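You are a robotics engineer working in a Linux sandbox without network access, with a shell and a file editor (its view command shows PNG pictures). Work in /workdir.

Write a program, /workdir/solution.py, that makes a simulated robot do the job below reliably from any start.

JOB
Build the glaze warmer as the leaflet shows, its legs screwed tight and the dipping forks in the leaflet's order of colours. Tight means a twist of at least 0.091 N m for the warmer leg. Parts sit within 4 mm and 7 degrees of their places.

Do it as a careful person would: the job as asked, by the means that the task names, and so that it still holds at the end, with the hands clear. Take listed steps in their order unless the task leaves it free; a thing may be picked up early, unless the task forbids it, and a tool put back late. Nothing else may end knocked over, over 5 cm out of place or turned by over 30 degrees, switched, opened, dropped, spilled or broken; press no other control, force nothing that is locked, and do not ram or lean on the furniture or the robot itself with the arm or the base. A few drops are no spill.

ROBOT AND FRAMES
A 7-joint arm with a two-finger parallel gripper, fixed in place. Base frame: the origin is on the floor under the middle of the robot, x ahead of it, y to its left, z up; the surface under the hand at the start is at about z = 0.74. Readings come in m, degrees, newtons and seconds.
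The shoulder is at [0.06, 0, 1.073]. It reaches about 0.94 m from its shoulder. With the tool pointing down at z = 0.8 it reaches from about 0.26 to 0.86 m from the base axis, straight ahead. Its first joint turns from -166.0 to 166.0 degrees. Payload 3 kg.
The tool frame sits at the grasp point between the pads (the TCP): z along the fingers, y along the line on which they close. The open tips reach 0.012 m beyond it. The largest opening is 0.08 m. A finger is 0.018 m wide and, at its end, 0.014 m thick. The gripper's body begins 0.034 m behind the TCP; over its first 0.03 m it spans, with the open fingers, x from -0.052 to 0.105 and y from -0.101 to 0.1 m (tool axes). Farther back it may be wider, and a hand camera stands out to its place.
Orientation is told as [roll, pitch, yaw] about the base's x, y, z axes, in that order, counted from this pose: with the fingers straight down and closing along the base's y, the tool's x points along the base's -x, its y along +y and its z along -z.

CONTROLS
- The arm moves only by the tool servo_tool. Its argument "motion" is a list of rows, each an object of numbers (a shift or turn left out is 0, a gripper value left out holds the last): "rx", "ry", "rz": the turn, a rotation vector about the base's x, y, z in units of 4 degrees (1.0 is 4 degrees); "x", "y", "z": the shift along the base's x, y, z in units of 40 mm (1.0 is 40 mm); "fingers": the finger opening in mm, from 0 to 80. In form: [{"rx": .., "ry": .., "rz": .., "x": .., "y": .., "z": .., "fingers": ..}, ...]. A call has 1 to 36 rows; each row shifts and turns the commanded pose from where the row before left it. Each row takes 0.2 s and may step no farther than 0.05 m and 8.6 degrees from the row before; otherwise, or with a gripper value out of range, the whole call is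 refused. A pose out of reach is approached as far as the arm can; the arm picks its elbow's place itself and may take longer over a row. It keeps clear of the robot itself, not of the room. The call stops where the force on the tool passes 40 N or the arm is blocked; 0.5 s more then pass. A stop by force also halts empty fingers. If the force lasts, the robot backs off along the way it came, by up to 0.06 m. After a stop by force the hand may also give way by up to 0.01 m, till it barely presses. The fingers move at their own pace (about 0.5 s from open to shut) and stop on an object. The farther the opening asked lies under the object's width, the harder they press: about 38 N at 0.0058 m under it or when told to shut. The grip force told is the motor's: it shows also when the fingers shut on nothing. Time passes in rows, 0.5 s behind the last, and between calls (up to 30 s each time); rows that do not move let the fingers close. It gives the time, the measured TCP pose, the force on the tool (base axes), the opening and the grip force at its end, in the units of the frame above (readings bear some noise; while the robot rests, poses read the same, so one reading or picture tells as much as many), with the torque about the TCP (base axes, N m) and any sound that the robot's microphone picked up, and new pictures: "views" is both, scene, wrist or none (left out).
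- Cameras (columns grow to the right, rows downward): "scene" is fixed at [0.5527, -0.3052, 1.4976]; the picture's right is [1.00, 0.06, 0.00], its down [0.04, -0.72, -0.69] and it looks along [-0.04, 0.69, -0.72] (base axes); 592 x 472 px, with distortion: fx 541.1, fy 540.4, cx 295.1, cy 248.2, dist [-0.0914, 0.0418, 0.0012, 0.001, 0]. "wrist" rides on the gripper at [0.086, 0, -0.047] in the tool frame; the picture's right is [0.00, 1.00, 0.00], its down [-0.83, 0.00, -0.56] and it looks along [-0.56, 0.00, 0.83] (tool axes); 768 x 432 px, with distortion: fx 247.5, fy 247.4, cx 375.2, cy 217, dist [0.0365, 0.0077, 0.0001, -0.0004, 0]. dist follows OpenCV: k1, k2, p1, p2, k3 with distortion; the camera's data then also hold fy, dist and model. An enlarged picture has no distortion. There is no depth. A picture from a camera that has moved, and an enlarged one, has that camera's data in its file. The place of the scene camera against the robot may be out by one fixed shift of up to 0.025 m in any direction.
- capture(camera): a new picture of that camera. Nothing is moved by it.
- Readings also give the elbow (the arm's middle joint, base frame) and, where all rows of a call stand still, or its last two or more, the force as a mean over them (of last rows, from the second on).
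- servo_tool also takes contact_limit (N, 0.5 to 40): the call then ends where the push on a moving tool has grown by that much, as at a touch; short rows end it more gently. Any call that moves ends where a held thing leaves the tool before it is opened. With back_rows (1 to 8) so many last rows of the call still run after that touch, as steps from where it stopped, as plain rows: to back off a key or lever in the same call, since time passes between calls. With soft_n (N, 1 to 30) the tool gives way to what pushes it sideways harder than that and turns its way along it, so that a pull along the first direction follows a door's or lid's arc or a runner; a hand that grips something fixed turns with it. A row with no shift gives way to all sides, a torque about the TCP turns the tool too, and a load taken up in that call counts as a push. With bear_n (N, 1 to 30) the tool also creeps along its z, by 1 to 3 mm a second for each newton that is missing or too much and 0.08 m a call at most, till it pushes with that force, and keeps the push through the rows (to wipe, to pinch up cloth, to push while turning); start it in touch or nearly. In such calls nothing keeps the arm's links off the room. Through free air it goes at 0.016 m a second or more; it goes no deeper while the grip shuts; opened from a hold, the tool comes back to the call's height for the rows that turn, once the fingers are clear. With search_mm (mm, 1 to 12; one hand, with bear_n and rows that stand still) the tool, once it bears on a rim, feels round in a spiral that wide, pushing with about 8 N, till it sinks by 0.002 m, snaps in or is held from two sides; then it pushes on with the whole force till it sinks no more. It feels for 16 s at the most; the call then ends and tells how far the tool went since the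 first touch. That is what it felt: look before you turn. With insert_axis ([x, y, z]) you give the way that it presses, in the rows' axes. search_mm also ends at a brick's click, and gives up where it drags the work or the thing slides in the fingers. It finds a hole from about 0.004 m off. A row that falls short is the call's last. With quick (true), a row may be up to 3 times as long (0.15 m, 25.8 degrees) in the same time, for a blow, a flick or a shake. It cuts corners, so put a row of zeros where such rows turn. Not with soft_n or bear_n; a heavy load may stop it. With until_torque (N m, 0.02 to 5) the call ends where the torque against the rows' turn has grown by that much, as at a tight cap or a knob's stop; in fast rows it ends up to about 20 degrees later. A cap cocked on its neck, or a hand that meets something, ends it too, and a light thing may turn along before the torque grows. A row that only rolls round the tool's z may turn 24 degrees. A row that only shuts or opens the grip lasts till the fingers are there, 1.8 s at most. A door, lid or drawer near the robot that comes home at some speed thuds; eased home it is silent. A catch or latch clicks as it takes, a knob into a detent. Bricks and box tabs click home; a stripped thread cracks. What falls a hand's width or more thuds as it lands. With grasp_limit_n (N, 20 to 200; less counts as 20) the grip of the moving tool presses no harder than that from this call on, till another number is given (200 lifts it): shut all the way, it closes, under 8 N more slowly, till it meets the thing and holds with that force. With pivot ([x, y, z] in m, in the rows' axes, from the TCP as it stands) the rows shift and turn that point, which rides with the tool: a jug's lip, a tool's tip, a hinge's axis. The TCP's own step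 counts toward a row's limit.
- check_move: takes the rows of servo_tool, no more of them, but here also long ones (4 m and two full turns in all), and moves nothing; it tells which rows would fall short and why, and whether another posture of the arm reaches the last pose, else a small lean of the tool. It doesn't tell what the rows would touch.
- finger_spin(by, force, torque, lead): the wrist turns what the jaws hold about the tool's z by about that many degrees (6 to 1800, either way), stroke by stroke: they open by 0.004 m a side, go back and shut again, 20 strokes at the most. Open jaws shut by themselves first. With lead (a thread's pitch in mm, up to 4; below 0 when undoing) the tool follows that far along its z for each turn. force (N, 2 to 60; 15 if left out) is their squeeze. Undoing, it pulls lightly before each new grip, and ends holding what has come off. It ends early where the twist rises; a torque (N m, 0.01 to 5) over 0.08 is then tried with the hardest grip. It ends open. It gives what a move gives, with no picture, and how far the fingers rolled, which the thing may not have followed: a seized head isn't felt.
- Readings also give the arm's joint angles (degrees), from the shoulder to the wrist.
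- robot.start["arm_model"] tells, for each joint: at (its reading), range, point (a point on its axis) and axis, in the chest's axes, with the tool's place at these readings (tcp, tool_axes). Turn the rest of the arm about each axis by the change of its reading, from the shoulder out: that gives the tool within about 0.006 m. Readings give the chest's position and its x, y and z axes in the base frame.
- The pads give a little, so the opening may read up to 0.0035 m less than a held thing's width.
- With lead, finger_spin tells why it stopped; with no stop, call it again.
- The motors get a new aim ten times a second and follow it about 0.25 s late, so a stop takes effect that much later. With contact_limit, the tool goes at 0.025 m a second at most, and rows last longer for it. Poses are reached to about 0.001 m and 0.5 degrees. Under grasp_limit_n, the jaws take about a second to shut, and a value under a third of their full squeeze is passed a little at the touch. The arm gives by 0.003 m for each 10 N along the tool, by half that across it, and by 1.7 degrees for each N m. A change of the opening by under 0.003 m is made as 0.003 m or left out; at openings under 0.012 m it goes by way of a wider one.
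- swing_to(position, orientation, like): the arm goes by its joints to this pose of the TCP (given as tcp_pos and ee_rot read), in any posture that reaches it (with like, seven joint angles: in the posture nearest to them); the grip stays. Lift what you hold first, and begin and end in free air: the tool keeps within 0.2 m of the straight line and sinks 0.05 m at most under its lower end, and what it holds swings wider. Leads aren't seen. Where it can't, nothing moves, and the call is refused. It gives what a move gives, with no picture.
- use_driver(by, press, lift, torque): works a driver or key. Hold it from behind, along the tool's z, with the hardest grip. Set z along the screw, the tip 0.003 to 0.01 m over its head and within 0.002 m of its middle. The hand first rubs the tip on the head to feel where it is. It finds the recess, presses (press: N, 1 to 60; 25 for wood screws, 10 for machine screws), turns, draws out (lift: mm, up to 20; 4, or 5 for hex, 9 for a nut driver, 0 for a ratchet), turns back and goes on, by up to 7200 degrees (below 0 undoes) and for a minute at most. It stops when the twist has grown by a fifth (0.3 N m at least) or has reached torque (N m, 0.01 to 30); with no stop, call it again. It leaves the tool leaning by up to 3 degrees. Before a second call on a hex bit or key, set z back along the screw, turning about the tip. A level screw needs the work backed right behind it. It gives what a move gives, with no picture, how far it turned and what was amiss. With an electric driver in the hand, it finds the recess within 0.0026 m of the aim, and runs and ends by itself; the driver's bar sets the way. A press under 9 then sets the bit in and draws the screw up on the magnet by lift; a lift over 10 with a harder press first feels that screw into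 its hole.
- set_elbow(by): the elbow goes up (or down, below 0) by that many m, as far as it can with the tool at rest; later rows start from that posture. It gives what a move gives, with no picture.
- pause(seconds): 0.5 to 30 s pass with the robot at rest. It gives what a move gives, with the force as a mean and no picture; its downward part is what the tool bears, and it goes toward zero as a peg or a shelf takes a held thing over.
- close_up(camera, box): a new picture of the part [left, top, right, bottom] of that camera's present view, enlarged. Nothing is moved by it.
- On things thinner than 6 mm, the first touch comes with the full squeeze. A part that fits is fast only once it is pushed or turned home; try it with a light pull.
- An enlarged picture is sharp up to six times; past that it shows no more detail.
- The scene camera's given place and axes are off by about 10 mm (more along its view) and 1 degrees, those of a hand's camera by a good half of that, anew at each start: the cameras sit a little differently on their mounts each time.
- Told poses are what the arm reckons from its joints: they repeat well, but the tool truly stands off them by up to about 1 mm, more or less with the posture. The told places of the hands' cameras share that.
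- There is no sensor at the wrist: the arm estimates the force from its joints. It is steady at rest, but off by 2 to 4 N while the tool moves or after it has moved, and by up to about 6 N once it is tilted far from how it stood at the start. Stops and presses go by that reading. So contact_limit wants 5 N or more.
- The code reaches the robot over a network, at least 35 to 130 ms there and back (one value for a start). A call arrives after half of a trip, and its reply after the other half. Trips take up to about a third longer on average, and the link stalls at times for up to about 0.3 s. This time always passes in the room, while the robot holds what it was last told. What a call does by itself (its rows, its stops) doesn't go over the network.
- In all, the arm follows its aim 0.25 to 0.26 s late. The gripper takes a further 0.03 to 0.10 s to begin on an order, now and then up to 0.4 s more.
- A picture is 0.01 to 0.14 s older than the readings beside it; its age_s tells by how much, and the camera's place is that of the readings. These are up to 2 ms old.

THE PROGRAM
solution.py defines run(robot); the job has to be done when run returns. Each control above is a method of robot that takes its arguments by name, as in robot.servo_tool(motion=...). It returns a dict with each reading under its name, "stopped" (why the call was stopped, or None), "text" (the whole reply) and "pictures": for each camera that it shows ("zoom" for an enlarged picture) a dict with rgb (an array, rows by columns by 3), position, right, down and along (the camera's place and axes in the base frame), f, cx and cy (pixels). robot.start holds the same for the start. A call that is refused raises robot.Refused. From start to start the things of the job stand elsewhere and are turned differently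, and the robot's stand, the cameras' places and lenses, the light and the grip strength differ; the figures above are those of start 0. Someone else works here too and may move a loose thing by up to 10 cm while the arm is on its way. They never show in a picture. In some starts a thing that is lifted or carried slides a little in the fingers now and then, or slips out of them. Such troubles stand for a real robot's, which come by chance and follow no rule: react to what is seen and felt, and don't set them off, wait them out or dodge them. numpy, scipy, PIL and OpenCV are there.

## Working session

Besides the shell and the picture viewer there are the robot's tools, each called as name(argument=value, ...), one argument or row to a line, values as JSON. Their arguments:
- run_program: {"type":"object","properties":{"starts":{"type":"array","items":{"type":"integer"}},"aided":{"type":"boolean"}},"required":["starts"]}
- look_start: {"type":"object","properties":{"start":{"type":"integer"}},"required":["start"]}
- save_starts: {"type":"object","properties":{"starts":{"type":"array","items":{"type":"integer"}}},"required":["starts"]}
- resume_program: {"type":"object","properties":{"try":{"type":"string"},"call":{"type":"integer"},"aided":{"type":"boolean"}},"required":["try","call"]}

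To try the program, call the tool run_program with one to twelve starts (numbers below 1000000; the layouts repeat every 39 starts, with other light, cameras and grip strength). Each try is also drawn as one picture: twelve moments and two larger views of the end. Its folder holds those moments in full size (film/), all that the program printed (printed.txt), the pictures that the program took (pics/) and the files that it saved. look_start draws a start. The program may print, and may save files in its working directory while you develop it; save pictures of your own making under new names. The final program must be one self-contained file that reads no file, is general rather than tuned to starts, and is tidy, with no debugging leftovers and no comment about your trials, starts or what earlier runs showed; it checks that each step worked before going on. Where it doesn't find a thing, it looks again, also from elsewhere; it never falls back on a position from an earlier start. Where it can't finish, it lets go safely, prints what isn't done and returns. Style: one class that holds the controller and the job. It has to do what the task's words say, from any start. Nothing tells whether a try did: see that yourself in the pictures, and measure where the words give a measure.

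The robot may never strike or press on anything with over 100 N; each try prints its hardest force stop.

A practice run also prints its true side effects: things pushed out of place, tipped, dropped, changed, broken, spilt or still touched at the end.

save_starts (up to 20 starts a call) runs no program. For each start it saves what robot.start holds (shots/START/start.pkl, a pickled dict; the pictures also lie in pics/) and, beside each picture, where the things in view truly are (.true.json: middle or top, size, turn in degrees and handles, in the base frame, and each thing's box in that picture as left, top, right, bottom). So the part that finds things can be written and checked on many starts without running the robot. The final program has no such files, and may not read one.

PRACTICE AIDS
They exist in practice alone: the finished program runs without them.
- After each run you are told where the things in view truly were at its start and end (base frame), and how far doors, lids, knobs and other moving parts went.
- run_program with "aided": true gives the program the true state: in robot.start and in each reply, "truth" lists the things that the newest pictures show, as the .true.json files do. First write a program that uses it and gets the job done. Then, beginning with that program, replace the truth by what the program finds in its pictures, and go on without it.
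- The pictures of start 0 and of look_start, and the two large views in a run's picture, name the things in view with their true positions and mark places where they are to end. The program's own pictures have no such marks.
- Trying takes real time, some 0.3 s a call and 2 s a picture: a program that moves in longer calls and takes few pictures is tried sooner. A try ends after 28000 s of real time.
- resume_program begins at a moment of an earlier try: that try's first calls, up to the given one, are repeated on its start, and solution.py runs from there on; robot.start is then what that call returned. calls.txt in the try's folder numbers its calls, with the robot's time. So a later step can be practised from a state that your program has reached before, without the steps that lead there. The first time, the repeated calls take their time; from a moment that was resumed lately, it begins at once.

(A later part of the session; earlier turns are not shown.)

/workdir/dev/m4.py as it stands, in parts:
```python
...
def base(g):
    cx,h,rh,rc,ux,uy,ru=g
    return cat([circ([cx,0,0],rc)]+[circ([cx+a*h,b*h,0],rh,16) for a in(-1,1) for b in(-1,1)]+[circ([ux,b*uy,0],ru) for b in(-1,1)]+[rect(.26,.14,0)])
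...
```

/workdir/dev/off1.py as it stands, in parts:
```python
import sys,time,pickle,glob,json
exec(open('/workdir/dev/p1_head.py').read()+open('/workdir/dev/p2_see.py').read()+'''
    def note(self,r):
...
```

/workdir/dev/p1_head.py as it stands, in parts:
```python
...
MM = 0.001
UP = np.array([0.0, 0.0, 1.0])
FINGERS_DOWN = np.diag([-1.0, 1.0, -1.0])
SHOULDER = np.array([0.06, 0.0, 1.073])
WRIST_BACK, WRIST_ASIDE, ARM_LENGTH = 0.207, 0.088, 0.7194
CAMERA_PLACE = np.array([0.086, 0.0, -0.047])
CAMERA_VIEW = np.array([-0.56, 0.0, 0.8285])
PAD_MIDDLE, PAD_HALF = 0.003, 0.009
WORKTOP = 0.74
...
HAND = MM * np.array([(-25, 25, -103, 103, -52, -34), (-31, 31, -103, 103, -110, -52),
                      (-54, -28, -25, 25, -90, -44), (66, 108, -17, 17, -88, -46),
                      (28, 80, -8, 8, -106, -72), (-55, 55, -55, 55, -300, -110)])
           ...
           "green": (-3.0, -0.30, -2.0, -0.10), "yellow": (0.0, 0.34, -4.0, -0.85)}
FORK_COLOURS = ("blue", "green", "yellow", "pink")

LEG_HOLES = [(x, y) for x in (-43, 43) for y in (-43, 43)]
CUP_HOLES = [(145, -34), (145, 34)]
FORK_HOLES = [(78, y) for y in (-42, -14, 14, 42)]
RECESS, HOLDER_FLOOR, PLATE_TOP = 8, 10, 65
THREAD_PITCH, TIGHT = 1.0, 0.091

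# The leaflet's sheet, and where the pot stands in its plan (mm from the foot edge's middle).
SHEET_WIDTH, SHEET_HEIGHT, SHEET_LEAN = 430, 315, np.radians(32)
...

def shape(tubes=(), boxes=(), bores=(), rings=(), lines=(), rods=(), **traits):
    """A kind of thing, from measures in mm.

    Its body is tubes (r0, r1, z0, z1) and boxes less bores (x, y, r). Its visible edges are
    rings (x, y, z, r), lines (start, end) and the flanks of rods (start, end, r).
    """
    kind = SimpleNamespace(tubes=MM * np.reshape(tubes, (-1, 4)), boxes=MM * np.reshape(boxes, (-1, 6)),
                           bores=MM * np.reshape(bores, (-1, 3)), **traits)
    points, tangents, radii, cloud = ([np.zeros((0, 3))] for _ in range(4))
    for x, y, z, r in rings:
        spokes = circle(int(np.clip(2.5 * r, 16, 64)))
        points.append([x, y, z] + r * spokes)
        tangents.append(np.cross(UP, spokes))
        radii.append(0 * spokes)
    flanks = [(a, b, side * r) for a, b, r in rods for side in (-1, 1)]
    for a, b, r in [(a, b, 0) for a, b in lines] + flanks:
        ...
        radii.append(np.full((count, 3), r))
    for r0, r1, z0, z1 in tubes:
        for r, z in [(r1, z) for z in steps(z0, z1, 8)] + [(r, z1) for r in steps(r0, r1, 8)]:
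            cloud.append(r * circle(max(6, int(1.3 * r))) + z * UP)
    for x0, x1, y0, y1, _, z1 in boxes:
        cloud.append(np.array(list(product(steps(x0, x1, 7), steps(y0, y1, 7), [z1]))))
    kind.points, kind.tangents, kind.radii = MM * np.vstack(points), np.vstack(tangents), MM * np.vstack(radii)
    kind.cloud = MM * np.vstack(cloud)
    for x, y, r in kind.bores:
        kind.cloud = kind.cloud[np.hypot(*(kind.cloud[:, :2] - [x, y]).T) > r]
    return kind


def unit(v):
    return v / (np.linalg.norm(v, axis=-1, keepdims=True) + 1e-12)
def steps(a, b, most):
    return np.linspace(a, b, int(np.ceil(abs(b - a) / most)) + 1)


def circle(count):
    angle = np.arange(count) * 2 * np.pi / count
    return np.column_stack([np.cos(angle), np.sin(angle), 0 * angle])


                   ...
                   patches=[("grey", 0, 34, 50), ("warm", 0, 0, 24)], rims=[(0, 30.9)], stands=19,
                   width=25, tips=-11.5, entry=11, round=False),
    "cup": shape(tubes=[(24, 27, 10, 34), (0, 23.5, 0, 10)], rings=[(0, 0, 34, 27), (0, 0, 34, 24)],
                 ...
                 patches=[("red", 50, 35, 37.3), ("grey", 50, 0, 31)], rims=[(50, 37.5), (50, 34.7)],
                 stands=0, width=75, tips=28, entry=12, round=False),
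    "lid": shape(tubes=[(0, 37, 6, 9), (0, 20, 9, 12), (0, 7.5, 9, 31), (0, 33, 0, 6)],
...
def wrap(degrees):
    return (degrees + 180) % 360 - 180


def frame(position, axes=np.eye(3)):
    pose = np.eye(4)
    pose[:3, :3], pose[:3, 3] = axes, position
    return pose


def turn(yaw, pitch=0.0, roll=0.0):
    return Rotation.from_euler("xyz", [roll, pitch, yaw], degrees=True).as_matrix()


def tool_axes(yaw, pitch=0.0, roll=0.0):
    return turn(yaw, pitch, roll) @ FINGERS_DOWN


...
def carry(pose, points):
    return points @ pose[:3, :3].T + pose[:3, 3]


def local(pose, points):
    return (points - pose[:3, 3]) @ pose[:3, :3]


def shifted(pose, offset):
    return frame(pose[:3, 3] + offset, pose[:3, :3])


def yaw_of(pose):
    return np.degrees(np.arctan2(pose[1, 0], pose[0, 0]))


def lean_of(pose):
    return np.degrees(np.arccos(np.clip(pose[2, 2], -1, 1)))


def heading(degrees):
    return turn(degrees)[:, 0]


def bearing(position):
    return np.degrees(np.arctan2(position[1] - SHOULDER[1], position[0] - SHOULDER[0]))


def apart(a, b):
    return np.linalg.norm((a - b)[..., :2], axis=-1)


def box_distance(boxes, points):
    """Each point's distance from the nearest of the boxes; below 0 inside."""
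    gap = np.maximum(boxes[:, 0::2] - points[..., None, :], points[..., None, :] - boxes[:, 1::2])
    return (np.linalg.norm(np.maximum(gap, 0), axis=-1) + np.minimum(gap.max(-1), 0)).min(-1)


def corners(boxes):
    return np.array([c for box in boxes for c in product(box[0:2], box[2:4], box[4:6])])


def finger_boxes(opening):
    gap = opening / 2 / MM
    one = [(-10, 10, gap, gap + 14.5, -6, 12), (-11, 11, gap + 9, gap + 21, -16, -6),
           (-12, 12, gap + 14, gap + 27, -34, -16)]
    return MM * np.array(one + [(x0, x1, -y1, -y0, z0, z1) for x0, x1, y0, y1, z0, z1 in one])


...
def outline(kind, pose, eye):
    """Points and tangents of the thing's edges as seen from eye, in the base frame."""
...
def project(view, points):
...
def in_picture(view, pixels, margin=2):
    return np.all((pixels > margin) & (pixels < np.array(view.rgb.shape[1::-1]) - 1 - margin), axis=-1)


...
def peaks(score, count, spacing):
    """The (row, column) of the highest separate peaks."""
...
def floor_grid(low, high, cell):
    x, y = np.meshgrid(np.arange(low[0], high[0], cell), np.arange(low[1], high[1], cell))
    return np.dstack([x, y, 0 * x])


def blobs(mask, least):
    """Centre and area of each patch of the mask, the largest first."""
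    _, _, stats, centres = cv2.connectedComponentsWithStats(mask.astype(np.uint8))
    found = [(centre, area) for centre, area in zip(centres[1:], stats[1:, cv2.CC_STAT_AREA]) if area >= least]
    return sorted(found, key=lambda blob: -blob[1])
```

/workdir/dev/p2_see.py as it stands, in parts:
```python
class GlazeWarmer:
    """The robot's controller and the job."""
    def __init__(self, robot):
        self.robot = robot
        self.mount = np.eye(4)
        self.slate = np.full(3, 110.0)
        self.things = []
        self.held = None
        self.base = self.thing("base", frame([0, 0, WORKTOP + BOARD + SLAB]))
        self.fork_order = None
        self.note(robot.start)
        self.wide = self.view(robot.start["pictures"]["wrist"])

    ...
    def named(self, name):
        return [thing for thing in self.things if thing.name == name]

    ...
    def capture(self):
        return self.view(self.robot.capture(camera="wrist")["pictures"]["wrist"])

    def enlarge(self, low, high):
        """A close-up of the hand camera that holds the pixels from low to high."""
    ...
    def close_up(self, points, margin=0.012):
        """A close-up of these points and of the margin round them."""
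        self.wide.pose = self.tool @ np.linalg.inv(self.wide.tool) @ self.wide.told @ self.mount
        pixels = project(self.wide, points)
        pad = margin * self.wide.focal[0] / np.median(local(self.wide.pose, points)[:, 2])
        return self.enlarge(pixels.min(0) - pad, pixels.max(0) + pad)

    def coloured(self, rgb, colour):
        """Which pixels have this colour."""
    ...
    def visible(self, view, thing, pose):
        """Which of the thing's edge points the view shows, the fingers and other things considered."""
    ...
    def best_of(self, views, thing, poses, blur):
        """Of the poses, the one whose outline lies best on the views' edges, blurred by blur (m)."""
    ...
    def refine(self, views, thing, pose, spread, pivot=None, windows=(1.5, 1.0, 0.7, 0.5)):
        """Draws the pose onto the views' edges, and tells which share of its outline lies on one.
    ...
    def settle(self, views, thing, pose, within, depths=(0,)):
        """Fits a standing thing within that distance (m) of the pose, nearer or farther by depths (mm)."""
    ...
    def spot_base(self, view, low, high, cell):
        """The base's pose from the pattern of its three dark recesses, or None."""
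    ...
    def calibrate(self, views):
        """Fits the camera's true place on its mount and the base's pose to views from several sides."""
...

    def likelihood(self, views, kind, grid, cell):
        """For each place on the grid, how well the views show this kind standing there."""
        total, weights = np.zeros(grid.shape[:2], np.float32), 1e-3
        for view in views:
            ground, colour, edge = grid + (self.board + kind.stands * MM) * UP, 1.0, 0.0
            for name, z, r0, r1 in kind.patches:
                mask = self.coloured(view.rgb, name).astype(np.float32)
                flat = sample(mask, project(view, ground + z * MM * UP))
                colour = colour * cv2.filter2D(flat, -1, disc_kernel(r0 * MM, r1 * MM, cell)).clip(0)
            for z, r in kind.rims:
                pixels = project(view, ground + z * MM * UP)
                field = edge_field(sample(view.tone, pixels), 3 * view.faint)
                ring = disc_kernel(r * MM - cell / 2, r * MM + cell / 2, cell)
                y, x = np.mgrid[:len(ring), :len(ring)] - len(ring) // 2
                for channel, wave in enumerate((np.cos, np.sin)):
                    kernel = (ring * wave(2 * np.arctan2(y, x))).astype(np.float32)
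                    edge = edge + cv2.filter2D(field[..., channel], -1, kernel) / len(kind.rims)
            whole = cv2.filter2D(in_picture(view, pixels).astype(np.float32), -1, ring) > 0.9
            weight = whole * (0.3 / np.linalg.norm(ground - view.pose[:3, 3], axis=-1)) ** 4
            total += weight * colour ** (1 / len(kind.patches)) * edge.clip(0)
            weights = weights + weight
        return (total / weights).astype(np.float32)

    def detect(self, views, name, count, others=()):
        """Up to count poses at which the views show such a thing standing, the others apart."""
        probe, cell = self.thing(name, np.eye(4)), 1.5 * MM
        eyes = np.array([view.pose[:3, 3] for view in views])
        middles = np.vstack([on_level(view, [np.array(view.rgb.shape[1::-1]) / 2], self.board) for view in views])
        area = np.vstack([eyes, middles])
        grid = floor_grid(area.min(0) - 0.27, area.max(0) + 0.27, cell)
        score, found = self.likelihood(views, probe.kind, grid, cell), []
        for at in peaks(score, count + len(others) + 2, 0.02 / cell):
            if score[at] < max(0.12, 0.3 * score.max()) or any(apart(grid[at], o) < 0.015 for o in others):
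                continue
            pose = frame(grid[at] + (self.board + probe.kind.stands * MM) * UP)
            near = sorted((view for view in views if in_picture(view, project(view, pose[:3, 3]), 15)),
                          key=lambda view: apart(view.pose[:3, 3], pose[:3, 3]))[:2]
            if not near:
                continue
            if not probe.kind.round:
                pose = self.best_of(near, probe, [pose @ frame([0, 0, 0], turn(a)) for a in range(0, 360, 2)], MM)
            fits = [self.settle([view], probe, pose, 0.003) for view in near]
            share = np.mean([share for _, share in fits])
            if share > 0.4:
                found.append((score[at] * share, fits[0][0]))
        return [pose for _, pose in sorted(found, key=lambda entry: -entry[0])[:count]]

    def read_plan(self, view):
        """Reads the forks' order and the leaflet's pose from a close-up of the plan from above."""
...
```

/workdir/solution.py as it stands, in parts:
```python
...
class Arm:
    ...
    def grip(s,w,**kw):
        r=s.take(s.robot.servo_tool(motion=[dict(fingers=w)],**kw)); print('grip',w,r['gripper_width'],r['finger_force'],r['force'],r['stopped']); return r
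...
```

View /workdir/dev/t.png

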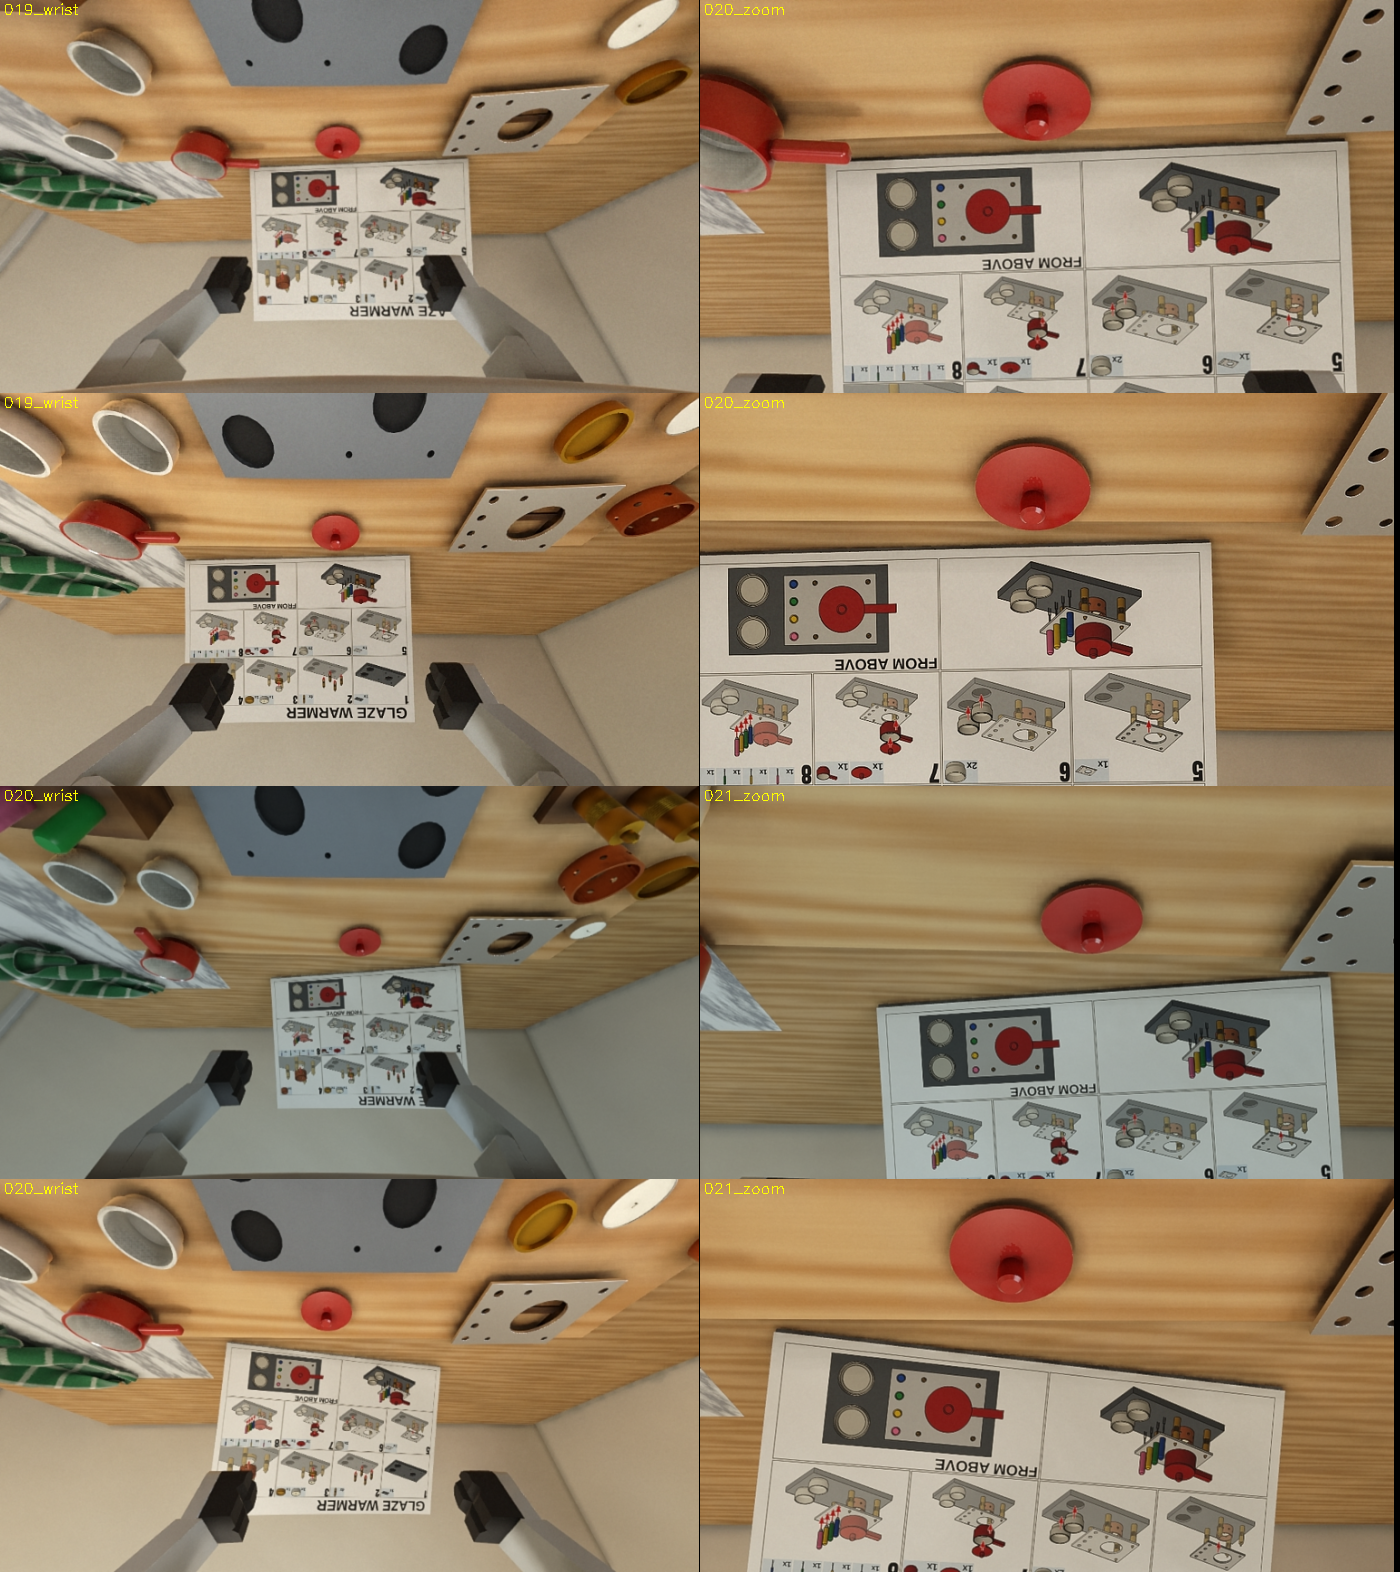

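```bash
cd /workdir/dev; python3 - <<'E'
s=open('p1_head.py').read()
s=s.replace('''    for x, y, r in kind.bores:
        kind.cloud = kind.cloud[np.hypot(*(kind.cloud[:, :2] - [x, y]).T) > r]
    return kind
''','''    for x, y, r in kind.bores:
        kind.cloud = kind.cloud[np.hypot(*(kind.cloud[:, :2] - [x, y]).T) > r]
    kind.bounds = np.vstack([kind.boxes] + [(-r, r, -r, r, z0, z1) for _, r, z0, z1 in kind.tubes])
    kind.top = kind.bounds[:, 5].max()
    return kind
''')
s=s.replace('''def box_distance(boxes, points):''','''def at_level(pose, level):
    return shifted(pose, (level - pose[2, 3]) * UP)


def angles_of(tool):
    """The tool's yaw, pitch and roll, the yaw counted the way that the wrist can turn."""
    roll, pitch, yaw = Rotation.from_matrix(tool[:3, :3] @ FINGERS_DOWN).as_euler("xyz", degrees=True)
    middle = bearing(tool[:3, 3]) + WRIST_MIDDLE
    return np.array([middle + wrap(yaw - middle), pitch, roll])


def stretch(tool):
    """How far the arm has to stretch from its shoulder for this pose."""
    arm = tool[:3, 3] - WRIST_BACK * tool[:3, 2] - SHOULDER
    along = arm @ tool[:3, 2]
    return np.hypot(along, np.sqrt(arm @ arm - along ** 2) - WRIST_ASIDE)


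def reachable(tool):
    return stretch(tool) < ARM_LENGTH and abs(angles_of(tool)[0] - bearing(tool[:3, 3]) - WRIST_MIDDLE) < WRIST_SPAN


def drawn_in(tool):
    """The pose, brought so near that the tool can turn there at will."""
    return shifted(tool, -max(0.0, apart(tool[:3, 3], SHOULDER) - 0.68) * heading(bearing(tool[:3, 3])))


def path(start, end, stride=0.03, eased=True):
    """The poses after start on the straight way to end."""
    a, b, way = angles_of(start), angles_of(end), end[:3, 3] - start[:3, 3]
    count = int(np.ceil(max(1.0, np.linalg.norm(way) / stride, np.linalg.norm(b - a) / 5)))
    shares = np.arange(1, count + 1) / count
    return [frame(start[:3, 3] + share * way, tool_axes(*(a + share * (b - a))))
            for share in (shares ** 2 * (3 - 2 * shares) if eased else shares)]


def row_between(a, b):
    spin = Rotation.from_matrix(b[:3, :3] @ a[:3, :3].T).as_rotvec(degrees=True)
    return dict(zip(("x", "y", "z", "rx", "ry", "rz"), np.r_[(b[:3, 3] - a[:3, 3]) / 0.04, spin / 4].tolist()))


def grasps(kind, pitch):
    """The tool's poses, in the thing's frame, that hold it with this lean."""
    lean = np.radians(abs(pitch))
    height = kind.tips * MM + PAD_HALF * (np.cos(lean) + np.sin(lean))
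    return [frame([0, y * MM, height], tool_axes(yaw, pitch)) @ frame(-PAD_MIDDLE * UP) for y, yaw in kind.holds]


def box_distance(boxes, points):''')
s=s.replace('WRIST_BACK, WRIST_ASIDE, ARM_LENGTH = 0.207, 0.088, 0.7194','WRIST_BACK, WRIST_ASIDE, ARM_LENGTH = 0.207, 0.088, 0.714\nWRIST_MIDDLE, WRIST_SPAN = 45, 142')
s=s.replace('''def shape(tubes=(), boxes=(), bores=(), rings=(), lines=(), rods=(), **traits):''','''def shape(tubes=(), boxes=(), bores=(), rings=(), lines=(), rods=(), holds=ALL_ROUND, **traits):''')
s=s.replace('bores=MM * np.reshape(bores, (-1, 3)), **traits)','bores=MM * np.reshape(bores, (-1, 3)), holds=holds, **traits)')
s=s.replace('''THREAD_PITCH, TIGHT = 1.0, 0.091
''','''THREAD_PITCH, TIGHT = 1.0, 0.091
ALL_ROUND = [(0, yaw) for yaw in range(0, 360, 10)]
''')
s=s.replace('width=25, tips=-11.5, entry=11, round=False)','width=26, tips=-11.5, entry=11, round=False,\n                   holds=[(y, yaw) for y in (-42.8, 42.8) for yaw in (0, 180)])')
s=s.replace('stands=0, width=75, tips=28, entry=12, round=False)','stands=0, width=75, tips=28, entry=12, round=False,\n                 holds=[(0, side + yaw) for side in (0, 180) for yaw in range(-56, 57, 8)])')
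open('p1_head.py','w').write(s)

s=open('p2_see.py').read()
s=s.replace('''        self.held = None
''','''        self.held, self.grip = None, None
''')
s=s.replace('''    def likelihood(self, views, kind, grid, cell):
        """For each place on the grid, how well the views show this kind standing there."""
        total, weights = np.zeros(grid.shape[:2], np.float32), 1e-3
        for view in views:
            ground, colour, edge = grid + (self.board + kind.stands * MM) * UP, 1.0, 0.0
            for name, z, r0, r1 in kind.patches:
                mask = self.coloured(view.rgb, name).astype(np.float32)
''','''    def unclaimed(self, view, kind):
        """The pixels that no known thing covers that is at least as tall as this kind."""
        free = np.ones(view.rgb.shape[:2], np.float32)
        for thing in self.things:
            if len(thing.kind.tubes) and thing.kind.top >= kind.top:
                pixels = project(view, carry(thing.pose, thing.kind.cloud))
                if in_picture(view, pixels).any():
                    cv2.fillConvexPoly(free, cv2.convexHull(pixels.astype(np.int32)), 0)
        return free

    def likelihood(self, views, kind, grid, cell):
        """For each place on the grid, how well the views show this kind standing there."""
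        total, weights = np.zeros(grid.shape[:2], np.float32), 1e-3
        for view in views:
            ground, colour, edge = grid + (self.board + kind.stands * MM) * UP, 1.0, 0.0
            for name, z, r0, r1 in kind.patches:
                mask = self.coloured(view.rgb, name) * self.unclaimed(view, kind)
''')
s=s.replace('''    def detect(self, views, name, count, others=()):
        """Up to count poses at which the views show such a thing standing, the others apart."""
        probe, cell = self.thing(name, np.eye(4)), 1.5 * MM
''','''    def detect(self, views, name, count):
        """Up to count poses at which the views show such a thing standing, known things apart."""
        probe, cell = self.thing(name, np.eye(4)), 1.5 * MM
        others = [thing.pose[:3, 3] for thing in self.things if len(thing.kind.tubes)]
''')
s=s.replace('peaks(score, count + len(others) + 2, 0.02 / cell)','peaks(score, count + 4, 0.02 / cell)')
open('p2_see.py','w').write(s)
E
cat > p3_move.py <<'E'

    # ---- Moving ----

    def note(self, reply):
        """Takes the readings of a reply, and tells why the call was stopped, if it was."""
        self.reply = reply
        self.tool = frame(reply["tcp_pos"], tool_axes(*reply["ee_rot"][::-1]))
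        self.opening = reply["gripper_width"]
        if self.held:
            self.held.pose = self.tool @ self.grip
        return reply.get("stopped")

    def follow(self, poses, opening=None, **options):
        """Takes the tool through the poses, one to a row, and tells why it stopped early, if it did."""
        rows = [row_between(a, b) for a, b in zip([self.tool] + poses, poses)]
        if opening is not None:
            rows[0]["fingers"] = opening / MM
        for first in range(0, len(rows), 36):
            stopped = self.note(self.robot.servo_tool(motion=rows[first:first + 36], **options))
            if self.held and self.opening < self.held.kind.width * MM - 0.006:
                raise RuntimeError(f"the {self.held.name} slipped out of the fingers")
            if stopped:
                return stopped
        return None

    def move(self, *goals, opening=None):
        """Goes through free air, straight from goal to goal."""
        poses = [self.tool]
        for goal in goals:
            if goal is goals[-1] or np.abs(goal - poses[-1]).max() > 0.002:
                poses += path(poses[-1], goal)
        stopped = self.follow(poses[1:], opening)
        if stopped:
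            raise RuntimeError(f"the arm was stopped: {stopped}")

    def feel_to(self, goal, force, stride):
        """Goes to the goal in short strides, and tells whether a touch ended that."""
        return bool(self.follow(path(self.tool, goal, stride, eased=False), contact_limit=force))

    def set_fingers(self, opening):
        self.note(self.robot.servo_tool(motion=[{"fingers": opening / MM}]))

    def obstacles(self, but=None):
        return np.vstack([np.zeros((0, 3))] + [carry(thing.pose, thing.kind.cloud) for thing in self.things
                                               if thing is not but and thing is not self.held])

    def clearance(self, tool, opening, points, load=False):
        """How far the hand, with its load if asked, stays from the points and the board (0.03 m at most)."""
        parts = [(tool, np.vstack([HAND, finger_boxes(opening)]))]
        if load and self.held:
            parts.append((tool @ self.grip, self.held.kind.bounds))
        lowest = min(carry(pose, corners(boxes))[:, 2].min() for pose, boxes in parts)
        points = points[(points[:, 2] > lowest - 0.03) & (apart(points, tool[:3, 3]) < 0.25)]
        return min(lowest - self.board,
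                   *(box_distance(boxes, local(pose, points)).min(initial=0.03) for pose, boxes in parts))

    def travel(self, goal, opening=None):
        """Goes to the goal over all that stands in the way."""
        points, route = self.obstacles(), [self.tool, goal]
        if max(map(stretch, path(*route))) > max(ARM_LENGTH - 0.01, *map(stretch, route)) + MM:
            route = [self.tool, drawn_in(self.tool), drawn_in(goal), goal]
        level = max(self.tool[2, 3], goal[2, 3])
        for a, b in zip(route, route[1:]):
            for pose in [a] + path(a, b, 0.012, eased=False):
                while self.clearance(at_level(pose, level), max(self.opening, opening or 0), points, True) < 0.014:
                    level += 0.005
        route = [at_level(pose, level) for pose in route]
        if opening is not None and route[0][2, 3] > self.tool[2, 3] + MM:
            self.move(route[0])
        self.move(*route, goal, opening=opening)

    def look_at(self, point, distance, yaw=None, pitch=10):
        """Sets the hand camera on the point, as nearly from the given side as the arm can."""
        yaw, points = bearing(point) if yaw is None else yaw, self.obstacles()
        for farther, lean, aside in product((0, 0.05, 0.1), range(0, 50, 10), (0, 20, -20)):
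            axes = tool_axes(yaw + aside, pitch - lean)
            tool = frame(point - axes @ (CAMERA_PLACE + (distance + farther) * CAMERA_VIEW), axes)
            if reachable(tool) and stretch(tool) < ARM_LENGTH - 0.01 and self.clearance(tool, 0.08, points, True) > 0.02:
                return self.travel(tool, None if self.held else 0.08)
        raise RuntimeError("a place to look at is out of reach")

    # ---- Taking stock ----

    @property
    def middle(self):
        return carry(self.base.pose, MM * np.array([55.0, 0, 0]))

    @property
    def outward(self):
        """The heading across the base, away from the robot."""
        return bearing(self.middle) + wrap(2 * (yaw_of(self.base.pose) + 90 - bearing(self.middle))) / 2

    def first_views(self):
        yield self.wide
        yield self.view(self.robot.start["pictures"]["scene"], on_hand=False)
        ahead = bearing(self.tool[:3, 3])
        for aside in (0, 30, -30, 60, -60, 90, -90):
            self.look_at(SHOULDER * [1, 1, 0] + 0.6 * heading(ahead + aside) + WORKTOP * UP, 0.42)
            yield self.capture()

    def find_base(self):
        """Finds the base, and with its help the camera's place on the hand."""
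        for view in self.first_views():
            pose = self.spot_base(view, (-0.9, -1), (1, 1), 0.004)
            if pose is None:
                continue
            self.base.pose = pose
            self.look_at(self.middle, 0.33, self.outward, 15)
            pose = self.spot_base(self.capture(), self.middle - 0.3, self.middle + 0.3, 0.002)
            if pose is None:
                continue
            self.base.pose, self.things, views = pose, [self.base], []
            for distance, aside, pitch in ((0.33, 0, 15), (0.28, 0, 30), (0.3, -80, 10), (0.3, 100, 10), (0.22, 0, -5)):
                self.look_at(self.middle, distance, self.outward + aside, pitch)
                views.append(self.close_up(carry(self.base.pose, self.base.kind.points), 0.02))
            if self.calibrate(views):
                return
            self.things, self.mount = [], np.eye(4)
        raise RuntimeError("the base was not found")

    def read_leaflet(self):
        """Reads the forks' order off the leaflet's plan."""
        for aside, back in ((0, 0), (0.1, 0.04), (-0.1, 0.04), (0.25, 0), (-0.25, 0)):
            place = self.middle + aside * heading(self.outward - 90) - back * heading(self.outward) + 0.24 * UP
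            self.travel(frame(place, tool_axes(self.outward, -25)), 0.08)
            view = self.capture()
            red = self.coloured(view.rgb, "red").astype(np.uint8)
            grey = cv2.blur(self.coloured(view.rgb, "grey").astype(np.float32), (51, 51))
            spots = [centre for centre, area in blobs(cv2.morphologyEx(red, cv2.MORPH_OPEN, np.ones((7, 7))), 80)]
            for centre in sorted(spots, key=lambda centre: -grey[int(centre[1]), int(centre[0])])[:4]:
                plan = self.read_plan(self.enlarge(centre - [80, 40], centre + [80, 40]))
                if plan:
                    self.fork_order = plan[0]
                    self.things.append(self.thing("leaflet", plan[1]))
                    return
        raise RuntimeError("the leaflet could not be read")

    def survey(self):
        """Finds all the parts, and the racks that they stand in."""
        for places, aside in (((-0.28, 0, 0.28), 0), ((0.42, 0.14, -0.14, -0.42), 20), ((-0.35, -0.1, 0.1, 0.35), -30)):
            views = []
            for along in places:
                place = self.middle + along * heading(self.outward - 90) + 0.11 * heading(self.outward)
                self.look_at(place, 0.37, self.outward + aside, 0)
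                views.append(self.enlarge((115, 5), (635, 297)))
            for name, count in PARTS.items():
                if len(self.named(name)) < count:
                    self.things += [self.thing(name, pose)
                                    for pose in self.detect(views, name, count - len(self.named(name)))]
            missing = [name for name, count in PARTS.items() if len(self.named(name)) < count]
            if not missing:
                break
        else:
            raise RuntimeError("not found: " + ", ".join(missing))
        for rack, names in (("leg rack", ["leg"]), ("fork rack", [colour + " fork" for colour in FORK_COLOURS])):
            row = np.array([thing.pose[:3, 3] for name in names for thing in self.named(name)])
            x, y, _ = np.linalg.svd(row - row.mean(0))[2][0]
            pose = frame(row.mean(0), turn(np.degrees(np.arctan2(y, x))))
            self.things.append(self.thing(rack, at_level(pose, self.board)))
        self.things.append(self.thing("plate rest", at_level(self.named("plate")[0].pose, self.board)))
        self.floor = cv2.convexHull(np.float32([point[:2] for thing in self.things if thing.name != "leaflet"
                                                for point in ([thing.pose[:3, 3]] if len(thing.kind.tubes)
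                                                              else carry(thing.pose, corners(thing.kind.boxes)))]))

    def find_again(self, thing):
        """Looks round for a part that is not where it was."""
        last, views = thing.pose[:3, 3].copy(), []
        self.things = [other for other in self.things if other is not thing]
        try:
            for aside, radius in ((0, 0.13), (70, 0.15), (-60, 0.25)):
                self.look_at(last, 0.2 + radius, bearing(last) + aside)
                views.append(self.close_up(last + radius * circle(12)))
                for pose in self.detect(views, thing.name, 1):
                    thing.pose = pose
                    return
            raise RuntimeError(f"the {thing.name} was not found again")
        finally:
            self.things.append(thing)

    # ---- Choosing a grasp ----

    @staticmethod
    def jaws(kind, spare):
        return min(0.08, (kind.width + 2 * spare) * MM)

    def effort(self, tool, opening, points):
        """How awkward the pose is for the arm; infinite where it can't be taken."""
        room = self.clearance(tool, opening, points) if reachable(tool) else 0.0
        if room < 0.002:
            return np.inf
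        aside = abs(angles_of(tool)[0] - bearing(tool[:3, 3]))
        return 30 * max(0.0, 1 - room / 0.014) ** 2 + 300 * max(0.0, stretch(tool) - 0.69) + aside / 45

    def plan(self, thing, seat, leans):
        """The grasp, in the thing's frame, and the seat's turn that suit both taking and setting; or None."""
        kind, points, best, least = thing.kind, self.obstacles(but=thing), None, np.inf
        for pitch in sorted({side * lean for lean in leans for side in (-1, 1)}, key=abs):
            if 0.6 * abs(pitch) >= least:
                break
            choices = grasps(kind, pitch)
            taking = np.array([self.effort(thing.pose @ g, self.jaws(kind, 5), points) for g in choices])
            if np.isinf(taking).all():
                continue
            setting = np.array([self.effort(seat @ g, self.jaws(kind, 3), points) for g in choices])
            a, b = (taking.argmin(), setting.argmin()) if kind.round else [(taking + setting).argmin()] * 2
            if taking[a] + setting[b] + 0.6 * abs(pitch) < least:
                least = taking[a] + setting[b] + 0.6 * abs(pitch)
                best = choices[a], choices[b] @ np.linalg.inv(choices[a])
        return best

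    def free_spot(self, thing):
        """An empty place on the board near the thing, where the arm can take it straight from above."""
        points, kind = self.obstacles(but=thing), thing.kind
        grid = floor_grid(self.floor[:, 0].min(0), self.floor[:, 0].max(0), 0.01).reshape(-1, 3) + self.board * UP
        points, best, least = points[apart(points, SHOULDER) < 0.95], None, np.inf
        for place in grid[np.argsort(apart(grid, thing.pose[:3, 3]))]:
            pose, way = frame(place, thing.pose[:3, :3]), apart(place, thing.pose[:3, 3])
            if 40 * way > least:
                break
            if apart(place, SHOULDER) > 0.76 or cv2.pointPolygonTest(self.floor, place[:2].tolist(), True) < 0.025:
                continue
            room = box_distance(kind.bounds, local(pose, points * [1, 1, 0] + (self.board + 0.01) * UP)).min()
            if room > 0.012:
                cost = 40 * way + 300 * max(0.0, 0.035 - room) + min(
                    self.effort(pose @ g, self.jaws(kind, 5), points) for g in grasps(kind, 0)[::3])
                if cost < least:
                    best, least = pose, cost
        return best

    # ---- Taking and setting ----

    def take(self, thing, grasp):
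        """Grips the thing and lifts it a little; False if it had to be looked for first."""
        kind = thing.kind
        for _ in range(4):
            tool = thing.pose @ grasp
            hover = at_level(tool, thing.pose[2, 3] + kind.top + 0.04)
            self.travel(hover, self.jaws(kind, 5))
            view = self.close_up(carry(thing.pose, kind.cloud))
            pose, share = self.settle([view], thing, thing.pose, 0.008)
            if share < 0.55:
                self.find_again(thing)
                return False
            off, thing.pose = np.abs(carry(pose, kind.points) - carry(thing.pose, kind.points)).max(), pose
            if off < 0.004:
                break
        tool = thing.pose @ grasp
        self.move(at_level(tool, thing.pose[2, 3] + kind.top + 0.02))
        if self.feel_to(tool, 8, 0.004):
            raise RuntimeError(f"the fingers met something on their way to the {thing.name}")
        self.set_fingers(0)
        if abs(self.opening - kind.width * MM) > 0.004:
            raise RuntimeError(f"the fingers missed the {thing.name}")
        self.held, self.grip = thing, np.linalg.inv(self.tool) @ thing.pose
        self.grip[1, 3] = np.linalg.inv(grasp)[1, 3]
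        self.follow(path(self.tool, shifted(self.tool, 0.012 * UP), 0.004))
        return True

    def see_grip(self, view):
        """Measures how the held thing sits in the fingers, and tells which share of its outline fits."""
        thing, pads = self.held, self.tool @ frame(PAD_MIDDLE * UP)
        held = np.linalg.inv(pads) @ thing.pose
        slid = self.best_of([view], thing, [pads @ frame(MM * np.array([x, 0, z]), turn(0, tip)) @ held
                                            for tip in steps(-12, 12, 1.5) for x in steps(-3, 3, 1)
                                            for z in steps(-10, 10, 0.7)], 0.5 * MM)
        spread = (1.5, 0.7, 1.5, 0.7, 3, 0 if thing.kind.round else 2)
        fits = [self.refine([view], thing, pose, spread, pads) for pose in (thing.pose, slid)]
        thing.pose, share = fits[1] if fits[1][1] > fits[0][1] + 0.02 else fits[0]
        self.grip = np.linalg.inv(self.tool) @ thing.pose
        return share

    def see_support(self, view, support, place):
        """Measures where the thing stands that takes the part at this place."""
        pivot = frame(carry(support.pose, place[:3, 3]))
        pose, share = self.refine([view], support, support.pose, (1.5, 1.5, 0.7, 0.2, 0.2, 0 if support.kind.round else 0.5),
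                                  pivot, windows=(2.5, 1.5, 1.0, 0.7, 0.5))
        return pose, share

    def line_up(self, support, place):
        """Brings the held thing over its seat, and gives the tool's pose that seats it."""
        thing, seat = self.held, support.pose @ place
        over = (thing.kind.entry * MM + 0.015) * UP
        self.travel(shifted(seat @ np.linalg.inv(self.grip), over))
        for _ in range(4):
            mouth = seat[:3, 3] + thing.kind.entry * MM * UP + 0.03 * circle(8)
            view = self.close_up(np.vstack([carry(thing.pose, thing.kind.points), mouth]))
            self.see_grip(view)
            pose, share = self.see_support(view, support, place)
            seat = pose @ place
            goal = frame(seat[:3, 3], turn(yaw_of(seat))) @ np.linalg.inv(self.grip)
            askew = np.linalg.norm(angles_of(goal) - angles_of(self.tool))
            if askew < 0.8 and apart(goal[:3, 3], self.tool[:3, 3]) < 0.002:
                break
            self.move(shifted(goal, over))
        return shifted(self.tool, seat[:3, 3] - thing.pose[:3, 3])

    def let_go(self):
        thing, self.held = self.held, None
        self.set_fingers(self.jaws(thing.kind, 3))
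        self.move(at_level(self.tool, thing.pose[2, 3] + thing.kind.top + 0.04))

    def insert(self, support, place):
        """Lowers the held thing into its seat."""
        entry = self.held.kind.entry * MM
        for _ in range(4):
            goal = self.line_up(support, place)
            if not self.feel_to(shifted(goal, (entry + 0.003) * UP), 7, 0.004):
                self.feel_to(shifted(goal, -0.002 * UP), 7, 0.0015)
            if self.tool[2, 3] > goal[2, 3] + 0.002:
                self.follow([self.tool] * 2, bear_n=8, search_mm=3, insert_axis=[0, 0, -1])
            if self.tool[2, 3] < goal[2, 3] + 0.002:
                return
        raise RuntimeError(f"the {self.held.name} did not go into its seat")

    def screw_in(self, support, place):
        """Sets the held leg on its hole and screws it tight."""
        goal = self.line_up(support, place)
        self.feel_to(shifted(goal, 0.009 * UP), 6, 0.004)
        self.feel_to(goal, 6, 0.001)
        for _ in range(3):
            self.note(self.robot.finger_spin(by=1080, force=15, torque=0.14, lead=THREAD_PITCH))
            if self.reply["stopped"]:
                break

    def bring_near(self, thing):
        """Moves a thing that is too far out or too hemmed in to an open place."""
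        spot = self.free_spot(thing)
        plan = spot is not None and self.plan(thing, spot, (0, 10, 15, 20, 25, 30, 35))
        if not plan:
            raise RuntimeError(f"the {thing.name} can't be reached")
        if self.take(thing, plan[0]):
            goal = spot @ plan[1]
            self.travel(shifted(goal @ np.linalg.inv(self.grip), 0.015 * UP))
            self.see_grip(self.close_up(carry(thing.pose, thing.kind.points)))
            self.move(shifted(goal @ np.linalg.inv(self.grip), 0.012 * UP))
            self.feel_to(shifted(self.tool, -0.02 * UP), 6, 0.002)
            self.let_go()
            thing.pose = at_level(frame(thing.pose[:3, 3], turn(yaw_of(thing.pose))), self.board)

    def fit(self, name, support, x, y, z):
        """Takes a loose part of that name and seats it at x, y, z (mm) of the support."""
        place = frame(MM * np.array([x, y, z], float))
        for _ in range(6):
            thing = min((thing for thing in self.named(name) if not thing.seat),
                        key=lambda thing: apart(thing.pose[:3, 3], self.middle))
            plan = self.plan(thing, support.pose @ place, (0,) if name == "leg" else (0, 5, 10, 15))
            if not plan:
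                self.bring_near(thing)
            elif self.take(thing, plan[0]):
                (self.screw_in if name == "leg" else self.insert)(support, place @ plan[1])
                self.let_go()
                thing.pose, thing.seat = support.pose @ place, (support, place)
                self.confirm(thing)
                return thing
        raise RuntimeError(f"the {name} is not in its place")

    def confirm(self, thing):
        view = self.close_up(carry(thing.pose, thing.kind.cloud))
        return self.refine([view], thing, thing.pose, (2, 2, 2, 2, 2, 0 if thing.kind.round else 3), windows=(3, 2, 1.2, 0.7, 0.5))

    def build(self):
        self.find_base()
        self.read_leaflet()
        self.survey()
        for x, y in LEG_HOLES:
            self.fit("leg", self.base, x, y, -6)
        holder = self.fit("holder", self.base, 0, 0, -RECESS)
        self.fit("tealight", self.base, 0, 0, HOLDER_FLOOR - RECESS)
        self.fit("screen", self.base, 0, 0, 0)
        plate = self.fit("plate", self.base, 0, 0, PLATE_TOP)
        for x, y in CUP_HOLES:
            self.fit("cup", self.base, x, y, -RECESS)
        pot = self.fit("pot", plate, 0, 0, -12)
        self.fit("lid", pot, 0, 0, 44)
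        for colour, (x, y) in zip(self.fork_order, FORK_HOLES):
            self.fit(colour + " fork", plate, x, y, -54)
        self.move(at_level(self.tool, self.board + 0.26))


def run(robot):
    GlazeWarmer(robot).build()
E
python3 - <<'E'
s=open('/workdir/dev/p1_head.py').read()
s=s.replace('''FORK_COLOURS = ("blue", "green", "yellow", "pink")
''','''FORK_COLOURS = ("blue", "green", "yellow", "pink")
PARTS = {**{colour + " fork": 1 for colour in FORK_COLOURS},
         "leg": 4, "pot": 1, "cup": 2, "screen": 1, "lid": 1, "holder": 1, "tealight": 1, "plate": 1}
''')
open('/workdir/dev/p1_head.py','w').write(s)
E
cat > p4_dev.py <<'E'


# ==== development hooks ====
import time as _time, os as _os, pickle as _pickle, traceback as _tb
np.set_printoptions(suppress=True, precision=2, linewidth=200)
_T0 = _time.time()
def _p(pose): return f"{np.round(pose[:3,3]*1000,1)} yaw {yaw_of(pose):.1f} lean {lean_of(pose):.1f}"
class _Spy:
    def __init__(s, robot): s.r = robot; s.start = robot.start; s.Refused = robot.Refused; s.n = 0
    def __getattr__(s, name):
        f = getattr(s.r, name)
        def call(**kw):
            r = f(**kw); s.n += 1
            k = {a: b for a, b in kw.items() if a != 'motion'}
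            if 'tcp_pos' in r:
                print(f"   #{s.n} t{r['clock']:.0f} {name} {len(kw.get('motion', []))} {k} -> {np.array(r['tcp_pos'])*1000} {r['ee_rot']} F{r['force']} T{r['torque']} w{r['gripper_width']*1000:.1f}" + (f" STOP {r['stopped']}" if r['stopped'] else ''))
                if name != 'servo_tool' or 'search_mm' in kw or 'sound' in r['text'].lower():
                    print('      TEXT', ' | '.join(l for l in r['text'].splitlines() if not l.startswith(('clock','tcp_pos','ee_rot','force:','torque:','gripper_w','finger_force','joint','elbow','chest','truth'))))
            else: print(f"   #{s.n} {name} {k}")
            return r
        return call
def _hook(name, before=None, after=None):
    f = getattr(GlazeWarmer, name)
    def g(self, *a, **k):
        if before: print(before(self, *a, **k))
        r = f(self, *a, **k)
        if after: print(after(self, r, *a, **k))
        return r
    setattr(GlazeWarmer, name, g)
def _draw(self, view, pairs, tag):
    im = view.rgb[..., ::-1].copy()
    for thing, pose in pairs:
        pts = outline(thing.kind, pose, view.pose[:3, 3])[0][self.visible(view, thing, pose)]
        for u in project(view, pts): cv2.circle(im, (int(u[0]*16), int(u[1]*16)), 16, (0, 255, 0), -1, cv2.LINE_AA, 4)
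    cv2.imwrite(f"o{self.robot.n:03d}_{tag}.jpg", im)
def _sup(s, r, view, support, place):
    _draw(s, view, [(s.held, s.held.pose), (support, r[0])], s.held.name.replace(' ', '_'))
    return f"  support {support.name} share {r[1]:.2f} shift {(carry(r[0], place[:3,3])-carry(support.pose, place[:3,3]))*1000} dyaw {wrap(yaw_of(r[0])-yaw_of(support.pose)):.2f}; held-seat {(s.held.pose[:3,3]-carry(r[0], place[:3,3]))*1000} lean {lean_of(s.held.pose):.2f}"
_hook('calibrate', after=lambda s, r, v: f"CAL {r} mount {s.mount[:3,3]*1000} {Rotation.from_matrix(s.mount[:3,:3]).as_rotvec(degrees=True)} base {_p(s.base.pose)} slate {s.slate}")
_hook('read_leaflet', after=lambda s, r: f"ORDER {s.fork_order} {_p(s.named('leaflet')[0].pose)}")
_hook('survey', after=lambda s, r: 'SURVEY ' + '; '.join(f"{t.name} {np.round(t.pose[:2,3]*1000)}" for t in s.things))
_hook('fit', before=lambda s, n, *a: f"FIT {n} real {_time.time()-_T0:.0f}s")
_hook('plan', after=lambda s, r, t, seat, l: f"  plan {t.name} " + (f"pick {angles_of(t.pose@r[0])} put {angles_of(seat@r[1]@r[0])}" if r else 'None'))
_hook('take', before=lambda s, t, g: f"  take {t.name} at {_p(t.pose)}", after=lambda s, r, t, g: f"  took {r}" + (f" grip {s.grip[:3,3]*1000}" if r else ''))
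_hook('find_again', before=lambda s, t: f"!!find_again {t.name} from {_p(t.pose)}", after=lambda s, r, t: f"!!found {_p(t.pose)}")
_hook('bring_near', before=lambda s, t: f"!!bring_near {t.name} from {_p(t.pose)}")
_hook('see_grip', after=lambda s, r, v: f"  grip share {r:.2f} {s.grip[:3,3]*1000} axis {np.degrees(s.grip[:2,2])}")
_hook('see_support', after=_sup)
_hook('line_up', after=lambda s, r, *a: f"  goal {r[:3,3]*1000}")
_hook('confirm', after=lambda s, r, t: f"  CONFIRM {t.name} share {r[1]:.2f} off {(r[0][:3,3]-t.pose[:3,3])*1000} lean {lean_of(r[0]):.1f} dyaw {wrap(yaw_of(r[0])-yaw_of(t.pose)):.1f}")
_settle = GlazeWarmer.settle
def _s(self, views, thing, pose, within, depths=(0,)):
    r = _settle(self, views, thing, pose, within, depths)
    if any(thing is t for t in self.things) and thing.name != 'base': print(f"  settle {thing.name} share {r[1]:.2f} shift {(r[0][:3,3]-pose[:3,3])*1000}")
    return r
GlazeWarmer.settle = _s
_run = run
def run(robot):
    try: _run(_Spy(robot))
    except Exception: print(_tb.format_exc()[-1500:])
    print(f"END real {_time.time()-_T0:.0f}s" + '\n.' * 0)
E
cat > mk.sh <<'E'
#!/bin/bash
cd /workdir/dev; cat p1_head.py p2_see.py p3_move.py > final.py; if [ "$1" = final ]; then cp final.py ../solution.py; else cat final.py p4_dev.py $1 > ../solution.py; fi; python3 -c "exec(open('/workdir/solution.py').read())" && wc -l ../solution.py
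E
chmod +x mk.sh
cat > x1.py <<'E'
def _b(self):
    self.find_base(); self.read_leaflet(); self.survey()
    self.fit("leg", self.base, -43, -43, -6)
GlazeWarmer.build=_b
E
./mk.sh x1.py
```

```text
1135 ../solution.py
```

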